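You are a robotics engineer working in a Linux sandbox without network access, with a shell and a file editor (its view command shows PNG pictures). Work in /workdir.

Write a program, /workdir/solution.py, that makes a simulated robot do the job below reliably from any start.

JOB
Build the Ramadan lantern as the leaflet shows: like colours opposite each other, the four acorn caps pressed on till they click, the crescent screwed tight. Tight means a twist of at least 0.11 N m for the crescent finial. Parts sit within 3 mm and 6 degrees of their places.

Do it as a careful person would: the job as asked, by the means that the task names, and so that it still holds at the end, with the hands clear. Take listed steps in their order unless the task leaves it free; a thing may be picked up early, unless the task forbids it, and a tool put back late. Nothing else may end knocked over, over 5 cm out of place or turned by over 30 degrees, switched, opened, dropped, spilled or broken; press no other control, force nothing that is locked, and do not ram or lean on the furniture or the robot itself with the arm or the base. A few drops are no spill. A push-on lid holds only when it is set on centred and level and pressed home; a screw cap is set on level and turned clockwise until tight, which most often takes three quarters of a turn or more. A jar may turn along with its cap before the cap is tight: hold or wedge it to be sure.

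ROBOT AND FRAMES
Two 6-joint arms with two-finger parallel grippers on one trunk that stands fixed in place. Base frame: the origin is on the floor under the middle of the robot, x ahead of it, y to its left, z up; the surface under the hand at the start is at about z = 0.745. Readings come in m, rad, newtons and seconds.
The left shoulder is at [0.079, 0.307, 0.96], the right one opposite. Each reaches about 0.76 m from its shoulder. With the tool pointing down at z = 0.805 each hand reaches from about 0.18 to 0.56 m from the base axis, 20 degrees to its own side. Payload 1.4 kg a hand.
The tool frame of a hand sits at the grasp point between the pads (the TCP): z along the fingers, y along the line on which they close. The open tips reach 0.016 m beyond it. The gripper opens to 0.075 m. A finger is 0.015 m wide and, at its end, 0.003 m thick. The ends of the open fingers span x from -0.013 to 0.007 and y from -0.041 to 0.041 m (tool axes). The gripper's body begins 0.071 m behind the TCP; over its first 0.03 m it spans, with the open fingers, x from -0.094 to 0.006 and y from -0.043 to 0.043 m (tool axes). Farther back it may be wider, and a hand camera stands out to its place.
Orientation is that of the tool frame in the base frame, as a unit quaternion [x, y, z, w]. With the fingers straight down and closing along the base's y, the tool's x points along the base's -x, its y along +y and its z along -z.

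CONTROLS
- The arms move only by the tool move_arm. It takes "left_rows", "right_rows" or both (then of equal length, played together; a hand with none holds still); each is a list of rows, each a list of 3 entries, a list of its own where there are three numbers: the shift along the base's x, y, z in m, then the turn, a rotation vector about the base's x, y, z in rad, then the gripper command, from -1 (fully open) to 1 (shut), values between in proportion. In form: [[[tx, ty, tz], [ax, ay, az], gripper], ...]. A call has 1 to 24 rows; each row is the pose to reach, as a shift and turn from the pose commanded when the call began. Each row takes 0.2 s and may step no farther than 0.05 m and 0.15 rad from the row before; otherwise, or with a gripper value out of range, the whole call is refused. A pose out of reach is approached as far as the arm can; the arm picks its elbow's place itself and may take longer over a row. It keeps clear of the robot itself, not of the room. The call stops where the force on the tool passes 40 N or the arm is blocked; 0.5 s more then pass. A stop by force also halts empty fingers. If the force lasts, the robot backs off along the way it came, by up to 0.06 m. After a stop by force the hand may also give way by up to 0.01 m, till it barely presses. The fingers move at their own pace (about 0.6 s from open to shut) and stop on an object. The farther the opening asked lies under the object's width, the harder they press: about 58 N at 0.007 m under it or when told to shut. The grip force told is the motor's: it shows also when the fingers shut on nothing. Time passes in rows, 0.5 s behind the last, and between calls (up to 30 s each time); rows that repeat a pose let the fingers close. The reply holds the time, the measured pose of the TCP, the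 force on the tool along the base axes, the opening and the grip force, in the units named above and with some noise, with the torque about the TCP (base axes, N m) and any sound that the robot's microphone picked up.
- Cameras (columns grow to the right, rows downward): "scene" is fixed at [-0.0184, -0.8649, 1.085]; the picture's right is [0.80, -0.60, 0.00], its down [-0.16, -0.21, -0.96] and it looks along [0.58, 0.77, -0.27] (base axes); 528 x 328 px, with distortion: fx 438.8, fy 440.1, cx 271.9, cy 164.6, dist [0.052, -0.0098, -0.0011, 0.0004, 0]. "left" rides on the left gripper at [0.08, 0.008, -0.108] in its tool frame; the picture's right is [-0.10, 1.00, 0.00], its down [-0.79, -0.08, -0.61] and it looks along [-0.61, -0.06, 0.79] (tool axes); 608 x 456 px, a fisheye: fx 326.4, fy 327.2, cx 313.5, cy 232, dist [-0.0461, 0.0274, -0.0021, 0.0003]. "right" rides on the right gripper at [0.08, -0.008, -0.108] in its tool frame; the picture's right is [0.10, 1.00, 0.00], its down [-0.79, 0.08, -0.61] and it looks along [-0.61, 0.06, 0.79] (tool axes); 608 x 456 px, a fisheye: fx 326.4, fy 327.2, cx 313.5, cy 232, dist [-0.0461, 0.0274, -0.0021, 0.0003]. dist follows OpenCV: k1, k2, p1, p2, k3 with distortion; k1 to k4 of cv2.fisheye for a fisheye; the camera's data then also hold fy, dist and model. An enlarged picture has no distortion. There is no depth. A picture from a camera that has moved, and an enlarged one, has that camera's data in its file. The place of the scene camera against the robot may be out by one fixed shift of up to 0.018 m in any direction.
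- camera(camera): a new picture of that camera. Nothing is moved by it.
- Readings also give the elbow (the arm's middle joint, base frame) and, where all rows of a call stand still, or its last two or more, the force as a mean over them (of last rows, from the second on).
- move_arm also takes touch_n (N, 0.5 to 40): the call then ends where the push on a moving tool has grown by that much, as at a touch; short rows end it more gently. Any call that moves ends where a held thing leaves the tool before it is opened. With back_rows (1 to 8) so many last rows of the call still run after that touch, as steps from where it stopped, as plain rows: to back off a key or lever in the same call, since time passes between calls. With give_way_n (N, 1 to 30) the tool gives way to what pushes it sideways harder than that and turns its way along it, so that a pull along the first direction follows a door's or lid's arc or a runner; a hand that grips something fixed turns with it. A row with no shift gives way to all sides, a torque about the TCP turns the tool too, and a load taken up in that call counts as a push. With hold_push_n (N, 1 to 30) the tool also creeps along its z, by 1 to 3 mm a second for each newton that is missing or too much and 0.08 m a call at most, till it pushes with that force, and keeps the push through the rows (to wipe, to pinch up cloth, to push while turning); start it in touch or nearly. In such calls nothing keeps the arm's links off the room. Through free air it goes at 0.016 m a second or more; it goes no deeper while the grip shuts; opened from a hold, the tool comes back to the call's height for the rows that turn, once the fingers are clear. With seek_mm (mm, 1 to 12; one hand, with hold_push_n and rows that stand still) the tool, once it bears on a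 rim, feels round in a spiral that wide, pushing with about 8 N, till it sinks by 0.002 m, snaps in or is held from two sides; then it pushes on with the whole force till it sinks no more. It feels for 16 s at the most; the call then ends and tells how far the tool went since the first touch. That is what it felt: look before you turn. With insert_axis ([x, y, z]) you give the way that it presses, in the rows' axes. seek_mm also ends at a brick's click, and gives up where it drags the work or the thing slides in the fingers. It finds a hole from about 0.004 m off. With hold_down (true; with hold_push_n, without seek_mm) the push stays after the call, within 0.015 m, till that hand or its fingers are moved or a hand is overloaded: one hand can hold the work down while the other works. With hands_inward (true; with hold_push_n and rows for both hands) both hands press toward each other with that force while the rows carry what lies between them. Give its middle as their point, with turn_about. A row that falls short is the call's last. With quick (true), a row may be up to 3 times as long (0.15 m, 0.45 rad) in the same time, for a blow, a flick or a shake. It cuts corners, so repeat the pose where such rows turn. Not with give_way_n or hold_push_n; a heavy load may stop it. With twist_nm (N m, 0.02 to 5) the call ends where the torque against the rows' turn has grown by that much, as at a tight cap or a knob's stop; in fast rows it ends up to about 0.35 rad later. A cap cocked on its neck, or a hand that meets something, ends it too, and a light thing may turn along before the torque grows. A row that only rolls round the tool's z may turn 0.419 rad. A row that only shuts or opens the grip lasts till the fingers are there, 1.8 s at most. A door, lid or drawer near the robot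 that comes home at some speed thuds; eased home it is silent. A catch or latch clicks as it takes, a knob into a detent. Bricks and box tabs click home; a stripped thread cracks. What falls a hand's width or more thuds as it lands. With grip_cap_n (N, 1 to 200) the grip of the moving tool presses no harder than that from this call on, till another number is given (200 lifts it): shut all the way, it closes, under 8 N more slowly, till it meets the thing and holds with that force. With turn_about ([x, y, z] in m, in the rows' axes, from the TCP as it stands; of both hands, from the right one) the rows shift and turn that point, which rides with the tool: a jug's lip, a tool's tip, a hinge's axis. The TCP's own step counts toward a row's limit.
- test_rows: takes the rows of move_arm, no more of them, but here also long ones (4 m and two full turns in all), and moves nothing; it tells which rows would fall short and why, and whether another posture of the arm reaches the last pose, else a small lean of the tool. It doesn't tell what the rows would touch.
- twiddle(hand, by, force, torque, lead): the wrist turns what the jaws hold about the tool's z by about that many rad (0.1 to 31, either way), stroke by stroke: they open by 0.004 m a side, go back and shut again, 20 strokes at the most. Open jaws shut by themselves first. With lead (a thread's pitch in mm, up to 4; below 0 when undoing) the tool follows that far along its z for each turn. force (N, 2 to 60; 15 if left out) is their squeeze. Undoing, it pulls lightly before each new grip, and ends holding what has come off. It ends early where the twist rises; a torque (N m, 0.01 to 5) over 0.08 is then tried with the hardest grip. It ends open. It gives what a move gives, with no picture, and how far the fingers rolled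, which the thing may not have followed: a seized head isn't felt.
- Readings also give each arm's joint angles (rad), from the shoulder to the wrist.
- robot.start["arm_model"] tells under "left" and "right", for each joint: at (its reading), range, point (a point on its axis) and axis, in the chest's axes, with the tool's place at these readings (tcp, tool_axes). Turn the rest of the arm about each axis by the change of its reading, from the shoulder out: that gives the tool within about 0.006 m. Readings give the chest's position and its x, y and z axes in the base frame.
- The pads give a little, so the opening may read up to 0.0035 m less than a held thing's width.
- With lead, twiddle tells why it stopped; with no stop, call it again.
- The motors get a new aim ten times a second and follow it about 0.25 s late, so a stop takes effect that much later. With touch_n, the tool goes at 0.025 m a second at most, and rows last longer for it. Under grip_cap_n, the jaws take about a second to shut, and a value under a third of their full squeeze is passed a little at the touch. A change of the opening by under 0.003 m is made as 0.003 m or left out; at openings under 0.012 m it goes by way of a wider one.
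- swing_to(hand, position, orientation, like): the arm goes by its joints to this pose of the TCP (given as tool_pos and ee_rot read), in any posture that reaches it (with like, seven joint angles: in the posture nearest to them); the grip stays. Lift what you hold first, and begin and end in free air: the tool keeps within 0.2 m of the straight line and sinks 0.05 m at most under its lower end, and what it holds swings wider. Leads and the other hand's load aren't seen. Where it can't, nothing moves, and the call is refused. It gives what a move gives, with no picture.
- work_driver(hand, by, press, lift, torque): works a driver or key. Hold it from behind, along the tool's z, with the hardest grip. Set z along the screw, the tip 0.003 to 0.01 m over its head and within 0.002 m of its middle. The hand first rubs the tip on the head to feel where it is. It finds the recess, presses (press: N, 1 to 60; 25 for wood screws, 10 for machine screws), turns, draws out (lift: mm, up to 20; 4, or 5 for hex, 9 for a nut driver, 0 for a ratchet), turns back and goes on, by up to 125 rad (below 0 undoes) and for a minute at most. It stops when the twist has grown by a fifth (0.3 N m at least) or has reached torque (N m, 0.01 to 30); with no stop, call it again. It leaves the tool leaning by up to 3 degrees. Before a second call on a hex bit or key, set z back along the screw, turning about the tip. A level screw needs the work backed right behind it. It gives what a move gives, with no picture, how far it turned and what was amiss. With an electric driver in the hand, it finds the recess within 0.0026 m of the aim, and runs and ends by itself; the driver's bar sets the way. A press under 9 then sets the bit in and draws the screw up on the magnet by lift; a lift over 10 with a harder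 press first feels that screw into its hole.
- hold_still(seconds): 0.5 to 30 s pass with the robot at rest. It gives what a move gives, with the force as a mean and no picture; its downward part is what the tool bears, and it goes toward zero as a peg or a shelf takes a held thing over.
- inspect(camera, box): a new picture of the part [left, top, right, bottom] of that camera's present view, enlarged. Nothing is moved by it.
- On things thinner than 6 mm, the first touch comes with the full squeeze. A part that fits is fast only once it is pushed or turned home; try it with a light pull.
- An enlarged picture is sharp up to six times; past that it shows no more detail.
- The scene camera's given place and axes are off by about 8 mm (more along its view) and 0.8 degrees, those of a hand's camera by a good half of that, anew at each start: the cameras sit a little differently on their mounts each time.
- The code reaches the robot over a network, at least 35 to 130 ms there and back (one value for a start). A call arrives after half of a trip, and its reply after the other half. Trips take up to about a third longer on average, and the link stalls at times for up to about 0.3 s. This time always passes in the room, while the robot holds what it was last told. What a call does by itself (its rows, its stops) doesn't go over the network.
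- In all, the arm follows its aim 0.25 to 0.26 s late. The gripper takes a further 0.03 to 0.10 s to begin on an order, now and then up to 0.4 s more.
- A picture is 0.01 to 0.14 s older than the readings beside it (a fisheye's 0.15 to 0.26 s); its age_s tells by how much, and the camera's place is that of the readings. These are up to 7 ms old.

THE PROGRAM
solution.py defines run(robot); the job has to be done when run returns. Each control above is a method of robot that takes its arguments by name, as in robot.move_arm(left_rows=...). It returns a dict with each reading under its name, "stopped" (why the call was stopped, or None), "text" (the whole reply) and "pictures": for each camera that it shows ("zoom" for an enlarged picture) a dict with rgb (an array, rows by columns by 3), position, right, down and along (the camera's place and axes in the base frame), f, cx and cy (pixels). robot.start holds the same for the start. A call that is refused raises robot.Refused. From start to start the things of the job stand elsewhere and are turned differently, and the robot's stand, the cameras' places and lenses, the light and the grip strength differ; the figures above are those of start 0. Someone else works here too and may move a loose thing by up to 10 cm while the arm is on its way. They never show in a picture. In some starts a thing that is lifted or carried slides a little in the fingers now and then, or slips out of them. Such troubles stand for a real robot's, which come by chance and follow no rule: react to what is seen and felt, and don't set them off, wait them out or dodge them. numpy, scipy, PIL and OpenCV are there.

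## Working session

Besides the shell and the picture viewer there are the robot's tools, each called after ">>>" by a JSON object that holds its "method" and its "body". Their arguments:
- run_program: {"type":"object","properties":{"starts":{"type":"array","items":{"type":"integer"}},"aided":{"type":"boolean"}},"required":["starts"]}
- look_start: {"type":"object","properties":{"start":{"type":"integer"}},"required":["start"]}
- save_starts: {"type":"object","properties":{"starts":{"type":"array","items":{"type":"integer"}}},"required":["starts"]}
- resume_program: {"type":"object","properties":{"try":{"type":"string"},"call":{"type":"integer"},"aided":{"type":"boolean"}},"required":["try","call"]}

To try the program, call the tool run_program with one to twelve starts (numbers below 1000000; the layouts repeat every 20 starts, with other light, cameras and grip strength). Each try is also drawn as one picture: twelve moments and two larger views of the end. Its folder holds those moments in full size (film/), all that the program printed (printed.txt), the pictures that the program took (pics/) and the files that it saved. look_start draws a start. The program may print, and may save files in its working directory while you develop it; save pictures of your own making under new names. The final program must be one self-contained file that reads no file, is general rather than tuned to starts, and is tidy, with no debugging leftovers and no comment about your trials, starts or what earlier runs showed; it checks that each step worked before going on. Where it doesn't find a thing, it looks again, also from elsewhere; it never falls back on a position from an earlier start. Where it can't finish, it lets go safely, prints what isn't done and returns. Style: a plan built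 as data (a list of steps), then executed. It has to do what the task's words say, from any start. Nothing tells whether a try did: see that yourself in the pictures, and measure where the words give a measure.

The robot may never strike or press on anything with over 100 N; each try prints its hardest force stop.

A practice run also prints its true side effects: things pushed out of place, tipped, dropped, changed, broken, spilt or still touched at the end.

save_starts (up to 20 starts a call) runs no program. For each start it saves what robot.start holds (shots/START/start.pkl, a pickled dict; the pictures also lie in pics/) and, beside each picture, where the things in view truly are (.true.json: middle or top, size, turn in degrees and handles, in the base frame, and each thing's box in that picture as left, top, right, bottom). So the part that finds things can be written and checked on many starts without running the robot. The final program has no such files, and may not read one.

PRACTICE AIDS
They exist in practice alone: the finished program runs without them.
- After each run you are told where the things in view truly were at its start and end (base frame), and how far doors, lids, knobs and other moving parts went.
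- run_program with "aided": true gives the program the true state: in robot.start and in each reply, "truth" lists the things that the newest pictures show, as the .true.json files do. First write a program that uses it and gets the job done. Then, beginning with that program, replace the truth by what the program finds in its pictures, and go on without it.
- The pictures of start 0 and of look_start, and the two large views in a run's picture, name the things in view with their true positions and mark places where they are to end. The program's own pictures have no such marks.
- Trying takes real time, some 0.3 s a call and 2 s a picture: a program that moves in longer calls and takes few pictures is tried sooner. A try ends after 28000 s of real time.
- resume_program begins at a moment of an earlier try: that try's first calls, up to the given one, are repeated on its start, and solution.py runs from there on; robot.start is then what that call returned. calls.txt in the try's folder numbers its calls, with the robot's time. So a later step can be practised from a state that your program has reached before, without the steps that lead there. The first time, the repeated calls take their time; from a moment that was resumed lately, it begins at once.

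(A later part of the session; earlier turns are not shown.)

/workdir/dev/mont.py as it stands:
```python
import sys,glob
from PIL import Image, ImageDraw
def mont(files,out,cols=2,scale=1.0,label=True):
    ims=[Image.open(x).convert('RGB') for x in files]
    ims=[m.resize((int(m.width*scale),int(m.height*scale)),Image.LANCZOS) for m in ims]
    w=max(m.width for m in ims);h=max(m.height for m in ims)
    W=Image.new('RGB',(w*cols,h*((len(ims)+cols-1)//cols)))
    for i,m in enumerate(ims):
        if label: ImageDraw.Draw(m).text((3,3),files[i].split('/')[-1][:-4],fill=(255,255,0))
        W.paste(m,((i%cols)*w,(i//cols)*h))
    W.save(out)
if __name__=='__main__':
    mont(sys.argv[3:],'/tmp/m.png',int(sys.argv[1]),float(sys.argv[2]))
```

```bash
cd /workdir; cut -c1-330 runs/023_start14/log.txt | sed 's/  */ /g; s/, /,/g' | awk '/STEP 13/{f=1} f' | grep -Ev "settle|withdraw" | head -62
```

```text
 822.6 STEP 13 press acorn cap 1 onto its rod
 832.7 fit114 examine cap q0.87 n113 s1.0 [-12.3,-12.4,-0.9,-0.5,-0.7,151.0] 
 832.7 > grasp acorn cap right at [ 0.395 -0.231 0.757] tilt -9 head 45 cost 1.03
 837.3 fit115 grasp cap q0.74 n159 s1.8 [1.5,0.4,0.1,-0.8,-0.5,-0.8] far+0.00
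 846.6 reach_down n12 off [2.0,-0.1,0.4,-0.0,-0.1,-0.1] z 23.9 F [3.5,1.5,-0.7] w 27.4 
 849.0 reach_down n9 off [1.2,0.3,-0.7,0.2,-0.1,-0.2] z 22.9 F [-1.8,0.5,0.2] w 27.4 
 850.2 set_gap n2 off [0.9,0.1,-0.4,0.2,-0.0,-0.2] z 23.1 F [-1.9,-0.4,-0.9] w 13.4 
 852.8 fit116 check_hold cap q0.72 n128 s2.6 [0.9,-0.2,-1.0,-0.0,-0.3,0.1] far+0.01
 857.5 > carry tilt 80 head 80 room 0.44
 857.5 fit117 check_hold cap q0.71 n133 s2.6 [0.7,-0.0,-1.1,-0.0,0.2,0.2] far+0.02
 857.5 fit118 sight_lantern lantern q0.62 n633 s3.3 [1.5,0.8,1.9,-0.2,-0.3,-0.1] FAR near0.49
 862.2 fit119 check_hold cap q0.74 n133 s0.4 [0.1,-0.0,-0.1,0.0,0.1,-0.1] far-0.00
 862.2 fit120 sight_lantern lantern q0.64 n806 s2.3 [0.4,-1.1,0.7,-0.0,-0.2,-0.3] far+0.00
 874.1 feel_down n9 off [1.5,-2.1,-4.5,-0.7,1.0,-0.7] z 126.0 F [-2.8,-0.2,1.8] w 13.4 
 875.9 release n6 off [-0.1,0.5,-0.0,0.0,-0.0,0.2] z 125.9 F [-0.3,-0.2,0.7] w 13.4 
 876.9 set_gap n1 off [-0.1,0.5,0.0,0.0,-0.1,0.2] z 126.0 F [-1.2,0.0,0.4] w 28.3 
 887.3 fit121 examine cap q0.84 n114 s1.3 [-2.1,0.3,-1.3,0.9,-0.4,-0.1] far-0.00
 887.3 fit122 examine cap q0.84 n114 s0.6 [-2.1,0.3,-1.3,1.4,-0.4,-0.2] 
 887.3 > grasp acorn cap left at [0.338 0.003 0.867] tilt 0 head -142 cost 0.65
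 892.2 fit123 grasp cap q0.75 n79 s1.2 [0.4,0.9,0.3,0.9,0.1,-0.2] far+0.02
 898.8 reach_down n12 off [-0.2,-0.9,0.8,-0.2,-0.0,-0.2] z 133.7 F [-0.7,1.2,0.0] w 28.0 
 900.0 set_gap n2 off [-0.9,-0.1,1.0,0.1,0.2,-0.2] z 133.9 F [-0.4,1.5,0.3] w 13.4 
 902.5 fit124 check_hold cap q0.73 n53 s1.1 [-1.1,0.4,1.8,-0.5,5.1,0.0] FAR near0.63
 908.3 > carry tilt 5 head 20 room 0.36
 908.3 fit125 check_hold cap q0.76 n53 s0.6 [0.1,-0.2,-0.0,0.9,1.1,-0.1] FAR near0.69
 908.3 fit126 sight_lantern lantern q0.64 n728 s2.1 [-1.0,-0.4,0.2,0.2,-0.2,0.4] far+0.00
 913.0 fit127 check_hold cap q0.69 n60 s0.8 [-1.2,0.0,1.5,0.5,-4.4,-0.0] FAR near0.60
 913.0 fit128 sight_lantern lantern q0.63 n661 s2.2 [-0.5,-1.1,0.0,0.2,-0.2,-0.1] far+0.01
 920.1 feel_down n10 off [-0.9,1.2,-1.4,0.6,0.1,-0.2] z 141.1 F [-3.3,0.8,-1.4] w 13.4 
 922.1 press_on n7 off [0.1,-0.1,0.1,0.1,-0.1,-0.0] z 141.3 F [-3.3,1.6,7.1] w 13.4 
 924.0 press_on n6 off [-0.6,0.8,0.0,0.4,0.1,-0.2] z 141.2 F [-3.5,1.9,13.1] w 13.2 
 925.8 press_on n6 off [-4.3,-1.0,-8.3,0.8,0.9,-0.5] z 132.8 F [0.0,-0.8,18.5] w 13.2 
 927.6 press_on n6 off [-2.3,-1.4,-5.0,0.5,0.3,-0.4] z 136.1 F [-2.1,-1.1,23.0] w 13.2 
 932.6 press_on n22 off [-3.2,0.1,-4.6,0.4,1.1,-0.3] z 131.5 F [2.4,-0.7,-1.1] w 13.2 
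 934.4 release n6 off [-0.1,1.2,0.4,0.1,0.1,-0.1] z 131.9 F [0.9,-1.5,-0.8] w 13.2 
 935.4 set_gap n1 off [-1.7,7.3,1.2,1.4,0.6,-0.1] z 132.7 F [1.5,-1.4,0.8] w 28.0 
 937.6 SAID While trying to press acorn cap 1 onto its rod: the acorn cap does not click
 940.5 fit129 examine cap q0.65 n70 s0.9 [1.0,-0.0,0.1,-1.4,-0.5,0.1] far+0.02
 940.5 fit130 examine cap q0.67 n69 s0.4 [0.4,-0.9,0.4,-2.9,0.1,0.1] 
 940.5 > grasp acorn cap left at [0.403 0.09 0.861] tilt 0 head 72 cost 1.37
 944.1 fit131 grasp cap q0.58 n54 s2.7 [-8.2,-0.5,1.8,2.6,4.2,-0.5] FAR near0.46
 950.7 reach_down n12 off [2.4,-0.2,1.2,-0.1,-0.5,0.1] z 130.3 F [4.7,-1.0,0.0] w 28.3 
 953.1 reach_down n9 off [1.9,0.3,0.7,0.1,-0.3,0.2] z 129.8 F [-4.6,2.3,-1.8] w 28.3 
 955.5 reach_down n9 off [2.0,-0.9,0.7,0.1,-0.5,0.2] z 129.8 F [1.7,-0.7,-1.4] w 28.3 
 956.9 set_gap n2 off [4.8,-2.8,0.6,-0.6,-1.4,-2.0] z 129.7 F [0.1,-0.1,0.5] w 17.9 
 956.9 SAID While trying to press acorn cap 1 onto its rod: the fingers missed the acorn cap
 957.7 relax n1 off [0.6,-0.3,-0.0,-0.3,-0.3,-1.4] z 129.8 F [0.8,1.1,0.3] w 17.9 
 958.7 set_gap n1 off [0.2,0.2,-0.0,-0.1,-0.1,-0.4] z 129.8 F [-0.6,0.8,-0.2] w 27.7 
1026.1 stock [0.373 0.046] [('cap',395,89),('dome',461,-245),('crescent',515,-311),('cap',561,-331),('cap',415,-309),('cap',259,-331)]
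1036.7 fit132 examine cap q0.52 n92 s2.0 [-1.3,-0.9,0.1,-1.1,3.7,1.0] far+0.01
1036.7 fit133 examine cap q0.54 n98 s1.5 [2.1,-0.5,3.2,-10.0,-0.7,2.0] 
1036.7 > grasp acorn cap left at [0.395 0.089 0.863] tilt -4 head 48 cost 2.53
1042.3 fit134 grasp cap q0.67 n54 s4.3 [4.2,-2.1,-0.2,-2.5,-0.5,0.9] far-0.01
1048.9 reach_down n12 off [-0.4,-0.3,0.2,0.1,-0.1,-0.2] z 129.1 F [4.0,-1.2,-0.3] w 27.7 
1050.1 set_gap n2 off [0.4,0.8,0.2,-0.1,-0.2,-0.6] z 129.1 F [-0.1,1.1,-0.8] w 13.4 
1052.5 fit135 check_hold cap q0.53 n63 s1.6 [-0.1,-0.5,-0.4,0.2,0.1,-0.0] far+0.05
1059.4 > carry tilt 0 head -130 room 0.35
1059.4 fit136 check_hold cap q0.65 n41 s2.2 [-1.5,0.6,1.1,-2.2,-12.4,-0.4] FAR near0.52
1059.4 fit137 sight_lantern lantern q0.63 n1088 s1.9 [-0.1,1.9,0.2,0.1,0.0,0.1] far+0.01
1064.3 fit138 check_hold cap q0.67 n61 s1.9 [-3.3,0.0,5.8,0.6,-8.3,0.3] FAR near0.56
1064.3 fit139 sight_lantern lantern q0.63 n875 s2.4 [0.3,-0.3,0.5,0.3,-0.1,-0.1] far+0.01
1071.4 feel_down n9 off [-1.1,0.6,-6.1,-0.2,0.9,0.1] z 139.0 F [1.5,-0.9,-0.3] w 13.2 
```

```bash
cd /workdir && rm -f /tmp/m.png && python3 dev/mont.py 4 0.6 runs/023_start14/fits/{116,119,122,123,124,125,127,130}.jpg; for s in 0 11 5; do echo; cut -c1-200 runs/023_start$s/log.txt | sed 's/  */ /g; s/, /,/g' | awk '/STEP 13/{f=1} f' | grep -E "press_on|feel_down|SAID|!|carry" | head -24; done
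```

```text
 925.5 > carry tilt 71 head 62 room 0.27
 941.8 feel_down n9 off [-0.2,-0.4,-2.6,-0.7,0.4,-0.5] z 128.4 F [0.9,1.5,-2.3] w 13.3 
 976.8 > carry tilt 1 head -133 room 0.37
 987.9 feel_down n9 off [0.4,0.8,-3.3,0.0,0.3,0.3] z 135.6 F [1.2,-0.9,0.0] w 13.3 
 989.9 press_on n7 off [-0.8,-1.4,-2.9,-0.1,0.3,-0.1] z 132.7 F [-0.7,0.9,8.0] w 13.3 
 991.7 ! move_arm None {'heard': 'snap'}
 991.7 press_on n6 off [-0.9,-2.2,-3.7,-0.4,0.4,-0.1] z 131.9 F [-0.4,-1.3,13.8] w 13.3 
 993.6 press_on n6 off [-0.4,-3.1,-2.3,-0.7,0.5,-0.2] z 133.3 F [1.1,-2.3,20.0] w 13.3 
 995.4 press_on n6 off [-1.1,-4.8,-1.7,-1.0,0.6,-0.2] z 133.8 F [2.6,-3.9,26.4] w 13.3 
1000.4 press_on n22 off [0.8,4.3,-2.5,0.9,-0.1,0.3] z 131.3 F [-4.1,3.7,-2.9] w 13.3 
1005.2 SAID While trying to press acorn cap 1 onto its rod: the acorn cap does not click
1034.9 > carry tilt 2 head 47 room 0.36
1034.9 SAID While trying to press acorn cap 1 onto its rod: the lantern is not where it was
1042.0 ! move_arm None {'heard': 'pop'}
1083.4 > carry tilt -12 head 61 room 0.44
1100.0 feel_down n9 off [-0.5,4.1,-4.5,0.9,0.3,0.2] z 146.0 F [1.8,-1.5,-0.1] w 12.5 
1102.0 press_on n7 off [-1.3,-0.8,-0.6,0.2,0.1,-0.3] z 145.3 F [-1.1,0.7,8.4] w 12.5 
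1103.8 press_on n6 off [-1.0,-0.1,-1.0,0.3,-0.1,-0.4] z 145.0 F [1.5,-0.6,15.1] w 12.5 
1105.5 press_on n6 off [2.4,4.9,-5.3,1.6,-0.6,-0.0] z 140.7 F [0.9,0.0,19.7] w 12.9 
1107.3 press_on n6 off [1.2,4.9,-5.9,2.2,-0.5,-0.3] z 140.0 F [2.4,-1.9,26.0] w 12.9 
1112.3 press_on n22 off [-2.5,-0.8,-1.4,0.2,0.6,0.2] z 138.6 F [-0.5,0.8,-0.4] w 12.9 
1116.9 SAID While trying to press acorn cap 1 onto its rod: the acorn cap does not click
1141.2 > carry tilt 8 head -91 room 0.41
1158.0 feel_down n9 off [-0.0,0.6,-3.3,0.1,0.4,0.2] z 141.8 F [-4.7,5.6,-2.2] w 13.3 

1003.0 SAID While trying to press acorn cap 1 onto its rod: something is in the fingers' way
1108.3 > carry tilt 69 head 45 room 0.59
1124.4 feel_down n9 off [0.6,-1.9,-2.4,-0.7,0.2,-0.4] z 129.8 F [0.2,-0.2,2.1] w 13.2 
1162.4 > carry tilt 0 head 45 room 0.24
1179.1 feel_down n9 off [1.1,0.6,-4.1,0.6,-0.2,-0.1] z 135.9 F [5.2,-1.2,0.3] w 13.2 
1181.0 press_on n7 off [2.0,0.2,-5.5,0.6,-0.6,-0.1] z 130.4 F [1.2,-0.2,8.2] w 13.2 
1182.8 press_on n6 off [2.2,1.3,-5.2,1.0,-0.6,-0.1] z 130.7 F [3.0,-1.6,13.6] w 13.2 
1184.6 press_on n6 off [3.6,0.8,-4.0,1.2,-1.1,-0.5] z 132.0 F [2.8,-1.2,20.3] w 13.2 
1186.3 press_on n6 off [2.7,1.7,-3.0,1.4,-1.3,-0.8] z 132.9 F [1.6,-1.5,26.5] w 13.2 
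1191.3 ! move_arm None {'heard': 'snap'}
1191.3 press_on n22 off [-2.3,-1.7,-4.4,0.0,0.6,-0.3] z 128.5 F [-12.3,3.7,-4.2] w 13.2 
1196.0 SAID While trying to press acorn cap 1 onto its rod: the acorn cap does not click
1222.9 > carry tilt -8 head 60 room 0.20
1244.2 feel_down n9 off [0.4,-0.3,-4.8,0.8,-0.3,0.0] z 135.3 F [-0.7,-0.5,-10.5] w 13.2 
1246.1 press_on n7 off [-0.2,-0.8,0.3,0.2,-0.3,-0.2] z 135.5 F [1.8,-0.3,1.3] w 13.2 
1248.0 press_on n6 off [0.3,0.0,0.4,0.6,-0.6,-0.2] z 135.6 F [-3.4,-1.5,7.9] w 13.2 
1249.8 press_on n6 off [1.4,0.2,1.2,0.8,-0.9,-0.3] z 136.5 F [-1.4,-0.7,13.8] w 13.2 
1251.5 press_on n6 off [2.2,0.5,1.7,1.1,-1.2,-0.4] z 137.0 F [3.1,-2.2,20.6] w 13.2 
1256.5 press_on n22 off [-2.2,-1.1,-2.1,0.3,0.4,-0.0] z 134.9 F [-2.1,-0.3,-8.6] w 13.2 
1261.0 SAID While trying to press acorn cap 1 onto its rod: the acorn cap does not click
1289.9 > carry tilt 7 head 1 room 0.30
1289.9 SAID While trying to press acorn cap 1 onto its rod: the acorn cap is not in the fingers as it should be
1292.8 ! move_arm stopped in row 6 (left hand): the held thing left the tool; the commanded pose is now the measured one {'stopped in row 6 (left hand)': 'the held thing left the tool; the commanded
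1292.8 SAID While trying to press acorn cap 1 onto its rod: the left arm was stopped: stopped in row 6 (left hand): the held thing left the tool; the commanded pose is now the measured one

 896.7 > carry tilt 7 head 90 room 0.62
 939.0 > carry tilt 75 head 27 room 0.24
 950.3 feel_down n9 off [-0.5,-1.3,-5.2,-0.6,1.0,0.1] z 124.7 F [-0.3,-0.1,0.3] w 13.3 
 984.0 > carry tilt -8 head 72 room 0.35
 994.8 feel_down n9 off [0.8,0.7,-1.6,0.2,0.0,0.0] z 136.0 F [1.2,-0.3,0.6] w 13.7 
 996.8 press_on n7 off [0.2,-0.1,-1.8,0.2,-0.0,0.1] z 134.2 F [-1.4,0.8,8.5] w 13.7 
 998.6 ! move_arm None {'heard': 'snap'}
 998.6 press_on n6 off [-1.2,-1.5,-2.9,0.5,-0.2,-0.1] z 133.1 F [-3.5,1.6,14.9] w 13.7 
1000.6 press_on n6 off [2.0,-1.3,0.9,0.3,-0.8,-0.1] z 136.9 F [0.1,-0.9,20.5] w 13.7 
1002.4 press_on n6 off [0.0,0.9,-3.2,0.8,-0.2,-0.1] z 132.8 F [-0.3,-0.7,24.0] w 13.7 
1007.4 press_on n22 off [0.2,-0.8,-0.5,-0.5,0.3,0.3] z 132.2 F [1.5,-1.0,-0.5] w 13.7 
1012.0 SAID While trying to press acorn cap 1 onto its rod: the acorn cap does not click
1037.8 > carry tilt -1 head 57 room 0.30
1059.4 feel_down n9 off [-3.3,0.4,-7.4,0.5,0.8,0.3] z 131.8 F [3.8,-3.6,-14.4] w 13.7 
1061.4 press_on n7 off [0.2,-0.5,0.6,0.1,-0.2,0.1] z 132.4 F [4.2,-3.0,-3.6] w 13.7 
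1063.2 press_on n6 off [1.8,1.5,1.4,-0.2,-0.5,0.2] z 133.2 F [4.1,-4.9,2.1] w 13.7 
1065.0 press_on n6 off [1.0,0.2,2.0,-0.2,-0.7,0.2] z 133.7 F [2.0,-1.4,9.0] w 13.7 
1066.8 press_on n6 off [1.4,-2.2,3.7,-0.2,-0.9,-0.1] z 135.4 F [3.6,-3.4,15.8] w 13.7 
1071.8 press_on n22 off [-1.3,2.0,-4.2,0.8,0.2,0.4] z 131.3 F [2.6,-1.7,-15.5] w 13.7 
1076.8 SAID While trying to press acorn cap 1 onto its rod: the acorn cap does not click
1105.9 > carry tilt 0 head 58 room 0.30
1127.6 feel_down n9 off [-1.0,0.7,-6.7,0.9,0.3,0.1] z 134.1 F [8.2,-6.2,-12.4] w 13.7 
1129.6 press_on n7 off [0.1,-0.1,0.4,0.3,-0.2,0.1] z 134.5 F [2.7,-1.8,-3.5] w 13.7 
1131.4 press_on n6 off [0.5,-0.1,1.1,0.1,-0.4,0.2] z 135.2 F [4.3,-4.9,4.4] w 13.7 
```

View /tmp/m.png

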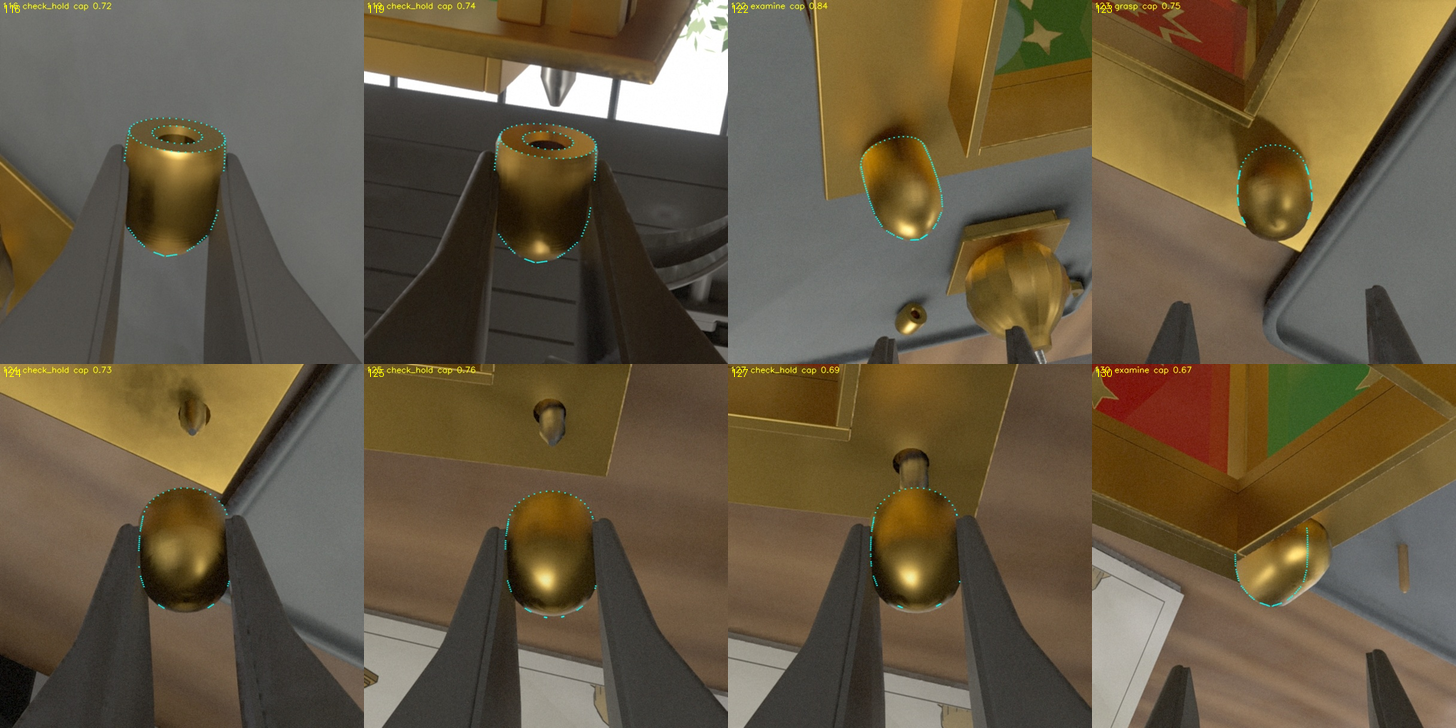

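```bash
cd /workdir && wc -l src/*
```

```text
    92 src/00_head.py
   105 src/10_kin.py
   288 src/20_shapes.py
   209 src/30_vision.py
   187 src/40_arm.py
    46 src/50_calib.py
   151 src/55_survey.py
   110 src/57_kinds.py
   137 src/60_room.py
   320 src/70_bench.py
   236 src/80_hands.py
   205 src/85_build.py
    24 src/90_plan.py
  2110 total
```

```bash
cd /workdir && cat src/85_build.py src/90_plan.py
```

```text
# ---------------------------------------------------------------------------- building

ATTEMPTS = 6
EASY_REACH = 0.28
BASE_FRICTION = 7.0
BASE_TRAIL = 0.08
PRESS_FORCES = (10, 17, 24, 31)
TIGHT = 0.2


@dataclass
class Step:
    """One step of the plan. A part's seat is in the lantern's frame; the heights are in millimetres over the seat."""
    text: str
    action: object
    kind: Kind = None
    seat: np.ndarray = None
    entries: tuple = ()      # where the part has to find its way into or onto something
    clear: float = 0.0       # where it is clear of the lantern


def drawn(pose, pulls):
    """The base's pose(s) once its first rod has been shifted so, and how far askew it is pulled. It swings in behind the rod."""
    rod = apply(pose, np.array([ROD_OFFSET, ROD_OFFSET, 0]) * MM)
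    askew = wrapped(yaw_of(pose) + np.pi / 4 - np.arctan2(pulls[..., 1], pulls[..., 0]))
    left = 2 * np.arctan(np.tan(askew / 2) * np.exp(-np.linalg.norm(pulls, axis=-1) / BASE_TRAIL))
    return shift(pulls[..., 0], pulls[..., 1]) @ about(rod, turn(Z, left - askew)) @ pose, np.abs(askew)


class Builder(Handler):
    """Carries out the steps of the plan."""

    @property
    def holder(self):
        return next((arm for arm in self.arms if arm.held), None)

    def carry_out(self, step):
        """Does a step; where something goes wrong, it takes stock and tries again."""
        lost = False
        for attempt in range(ATTEMPTS):
            try:
                if attempt:
                    lost |= self.free_hands()
                    if lost:
                        self.look_round()
                    if self.holder and attempt >= 3:
                        self.set_aside(self.holder)
                    lost = False
                return step.action(self, step)
            except Trouble as trouble:
                print(f"While trying to {step.text}: {trouble}")
                lost |= isinstance(trouble, Lost)
        raise Trouble(f"{ATTEMPTS} tries have failed")

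    def free_hands(self):
        """Gets the hands out from among the things after a mishap. Returns whether a part has been dropped."""
        dropped = False
        for arm in self.arms:
            if arm.held and arm.width < 1 * MM:
                arm.held, arm.weight, dropped = None, 0.0, True
            if arm.way_out is not None:
                arm.relax()
                if not arm.held and not arm.gap:
                    arm.set_gap(max(arm.grip.opening, arm.width + 10 * MM))
                self.withdraw(arm)
            if not arm.command_known:
                arm.take_command()
        return dropped

    def look_over(self, step):
        self.get_bearings()

    # the base

    def plan_drag(self):
        """How to draw the base nearer to both shoulders, as (hold on a rod, the rod's shift); None if it is near enough."""
        ideal = np.array([SHOULDER_X + EASY_REACH, 0])
        obstacles = self.obstacles(self.arms[0], [BASE])
        least = min(obstacles.clearance(BASE.shape, self.lantern) - 1.5 * MM, 6 * MM)
        pulls = np.mgrid[-0.24:0.1:0.01, -0.16:0.17:0.01].reshape(2, -1).T
        options = []
        for pose in BASE.alike(self.lantern):
            takes = self.holds(BASE.grips, pose[None], lifts(0.08))
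            ends, askew = drawn(pose, pulls)
            misses = np.linalg.norm(ends[:, :2, 3] - ideal, axis=1) + 0.012 * askew
            useful = (misses < np.linalg.norm(pose[:2, 3] - ideal) - 0.02) & (askew < 1.5) & self.table.holds(ends[:, :3, 3], 0.09)
            options += [(miss, pull, takes) for miss, pull in zip(misses[useful], pulls[useful]) if takes]
        for _, pull, takes in sorted(options, key=lambda option: option[0]):
            pose = takes[0].pose
            way = drawn(pose, np.linspace(pull, pull / 6, 6))[0]
            if obstacles.clearance(BASE.shape, way[0]) > 12 * MM and all(obstacles.clearance(BASE.shape, each) > least for each in way):
                take = best_pair(takes, self.holds(BASE.grips, pose[None], shift(*pull) @ lifts(0.08), [BASE], takes))[1]
                if take:
                    return take, pull
        return None

    def slide_base(self, step):
        """Draws the base by one of its rods to where both hands reach all of it."""
        for _ in range(3):
            plan = self.plan_drag()
            if plan is None:
                break
            self.drag(*plan)
        self.lantern = max(BASE.alike(self.lantern), key=lambda pose: pose[0, 0])

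    def drag(self, take, pull):
        arm, before = take.arm, self.lantern
        self.go(arm, shift(z=0.08) @ take.tool, take.grip.opening)
        tool = self.sight_lantern(arm)[0] @ inverse(before) @ take.tool
        self.reach_down(arm, tool, 0.062)
        self.shut(arm, take.grip, BASE)
        force = BASE_FRICTION * unit([*pull, 0])
        arm.glide(tool, rest=0, push=force)
        arm.glide(shift(*pull) @ tool, 6 * MM, 3, force)
        arm.relax()
        arm.set_gap(24 * MM)
        self.lantern = drawn(take.pose, (arm.tool - tool)[:2, 3])[0] @ inverse(take.pose) @ before
        self.withdraw(arm)
        self.lantern = levelled(self.examine(arm, BASE, self.lantern, self.bodies(without=[BASE])).pose, TABLE_Z)

    # the parts

    def line_up(self, step, grips, seats):
        """Fetches the part and brings it just over one of the seats. Returns the arm, and its tool's pose with the part seated."""
        seats, moves = np.concatenate([step.kind.alike(seat) for seat in seats]), lifts(step.clear * MM)
        if not self.holder:
            self.fetch(step.kind, grips, self.lantern @ seats, moves)
        arm = self.holder
        seat = inverse(self.lantern) @ self.carry(arm, self.lantern @ seats, moves, step.clear * MM)
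        self.check_hold(arm)
        if step.kind.flat:
            self.watch_hold(arm)
        for within in (2.5, 0.9):
            tool = self.sight_lantern(arm)[0] @ seat @ inverse(arm.held.pose)
            if arm.aim[2, 3] - tool[2, 3] > (step.entries[0] + 40) * MM:
                arm.settle(shift(z=(step.clear - 12) * MM) @ tool, 2 * MM)
            arm.settle(shift(z=step.entries[0] * MM + HOVER) @ tool, within * MM)
            if within > 1:
                self.check_hold(arm)
        return arm, tool

    def insert(self, step):
        """Puts a part into its seat from above."""
        if self.perched and self.seated(step):
            return
        arm, tool = self.line_up(step, step.kind.grips, [step.seat])
        for entry in step.entries:
            if arm.aim[2, 3] - tool[2, 3] > (entry + 8) * MM:
                arm.glide(shift(z=(entry + 2) * MM) @ tool, 5 * MM, 2)
            tool = self.feel_down(arm, tool, entry * MM, min(3.5, entry / 2) * MM, None if entry == step.entries[0] else 1)
        if step.entries[-1] > 6:
            arm.glide(shift(z=2 * MM) @ tool, 5 * MM, 0, LIGHT_PUSH)
            self.feel_down(arm, tool, 4 * MM, 1.5 * MM, 1)
        self.release(arm)
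        self.check_seat(arm, step)

    def perch(self, step, seats):
        """Stands a part loosely on one of some pins, so that it can be taken again from above."""
        arm, tool = self.line_up(step, step.kind.grips, seats)
        self.feel_down(arm, tool, step.entries[0] * MM, 2 * MM)
        self.release(arm)

    def press_on(self, step):
        """Presses a cap onto its rod till it clicks. To get it upright, it is first stood on the handiest of the bare rods."""
        if not self.perched and not (self.holder and self.holder.grip in PRESSING_GRIPS):
            rods = turn(Z, np.arange(4) * np.pi / 2) @ step.seat
            self.perch(step, [rod for rod in rods if not any(np.allclose(rod[:3, 3], thing.pose[:3, 3]) for thing in self.built)])
        arm, tool = self.line_up(step, PRESSING_GRIPS, [step.seat])
        self.feel_down(arm, tool, step.entries[0] * MM, 2 * MM)
        tool, arm.heard = arm.tool, ""
        for force in PRESS_FORCES:
            if "click" not in arm.heard:
                arm.glide(tool, rest=2, push=-force * UP)
        arm.glide(arm.tool, rest=0)
        self.release(arm)
        if "click" not in arm.heard:
            raise Trouble(f"the {step.kind.name} does not click")
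        self.check_seat(arm, step)

    def screw_on(self, step):
        """Stands the crescent on its stud and turns it clockwise from above, stroke by stroke, till it is tight."""
        if not self.perched:
            self.perch(step, [step.seat])

    def seated(self, step):
        """Looks from another place whether the part on the lantern sits in its seat after all."""
        self.locate(self.perched)
        try:
            self.check_seat(self.active, step)
        except Trouble:
            return False
        return True

    def check_seat(self, arm, step):
        """Makes sure that the part which has been let go sits in its seat."""
        thing = self.loose[-1] if self.perched is None else self.perched
        lantern, picture = self.sight_lantern(arm)
        seat = min(lantern @ step.kind.alike(step.seat), key=lambda pose: np.abs(pose - thing.pose).sum())
        roots = spread(0.5, 0.5, 0.4, 1), spread(1.5, 4, 2, 3)
        fit = likeliest(picture, step.kind.shape, seat, roots, self.bodies(without=[thing]), step.kind.colour)
        off = difference(fit.pose, seat)
        if fit.quality < GOOD_FIT or np.linalg.norm(off[:2]) > 3 * MM or off[2] > 2.5 * MM:
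            raise Trouble(f"the {step.kind.name} does not sit in its place")
        self.loose.remove(thing)
        self.built.append(Thing(step.kind, step.seat))
# ---------------------------------------------------------------------------- the plan

def seat(x, y, z, yaw=0):
    return shift(x * MM, y * MM, z * MM) @ turn(Z, yaw * DEG)


CORNERS = square(ROD_OFFSET)[[0, 3, 1, 2]]   # the far ones first
SIDES = ((RED_PANE, ROD_OFFSET, 0, 90), (RED_PANE, -ROD_OFFSET, 0, 90), (GREEN_PANE, 0, -ROD_OFFSET, 0), (GREEN_PANE, 0, ROD_OFFSET, 0))

PLAN = [
    Step("look over the table", Builder.look_over),
    Step("draw the base within reach", Builder.slide_base),
    Step("set the candle holder into the base", Builder.insert, HOLDER, seat(0, 0, 11.5), (5.5,), 128),
    Step("stand the candle in the holder", Builder.insert, CANDLE, seat(0, 0, 14.5), (15,), 125),
    *[Step(f"slide pillar {number} over its rod", Builder.insert, PILLAR, seat(x, y, 11.5), (107.5, 5.5), 128)
      for number, (x, y) in enumerate(CORNERS, 1)],
    *[Step(f"slide a {kind.name} into the grooves", Builder.insert, kind, seat(x, y, 17, yaw), (89.5,), 122)
      for kind, x, y, yaw in SIDES],
    Step("lay the top plate over the rods", Builder.insert, TOP, seat(0, 0, 106.5), (12.5,), 36),
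    *[Step(f"press acorn cap {number} onto its rod", Builder.press_on, CAP, seat(x, y, 109.5), (9.5,), 34)
      for number, (x, y) in enumerate(CORNERS, 1)],
    Step("set the dome into the collar", Builder.insert, DOME, seat(0, 0, 113.5), (9,), 36),
    Step("screw the crescent onto the dome", Builder.screw_on, CRESCENT, seat(0, 0, 178.9), (7.8,), 28),
]
```

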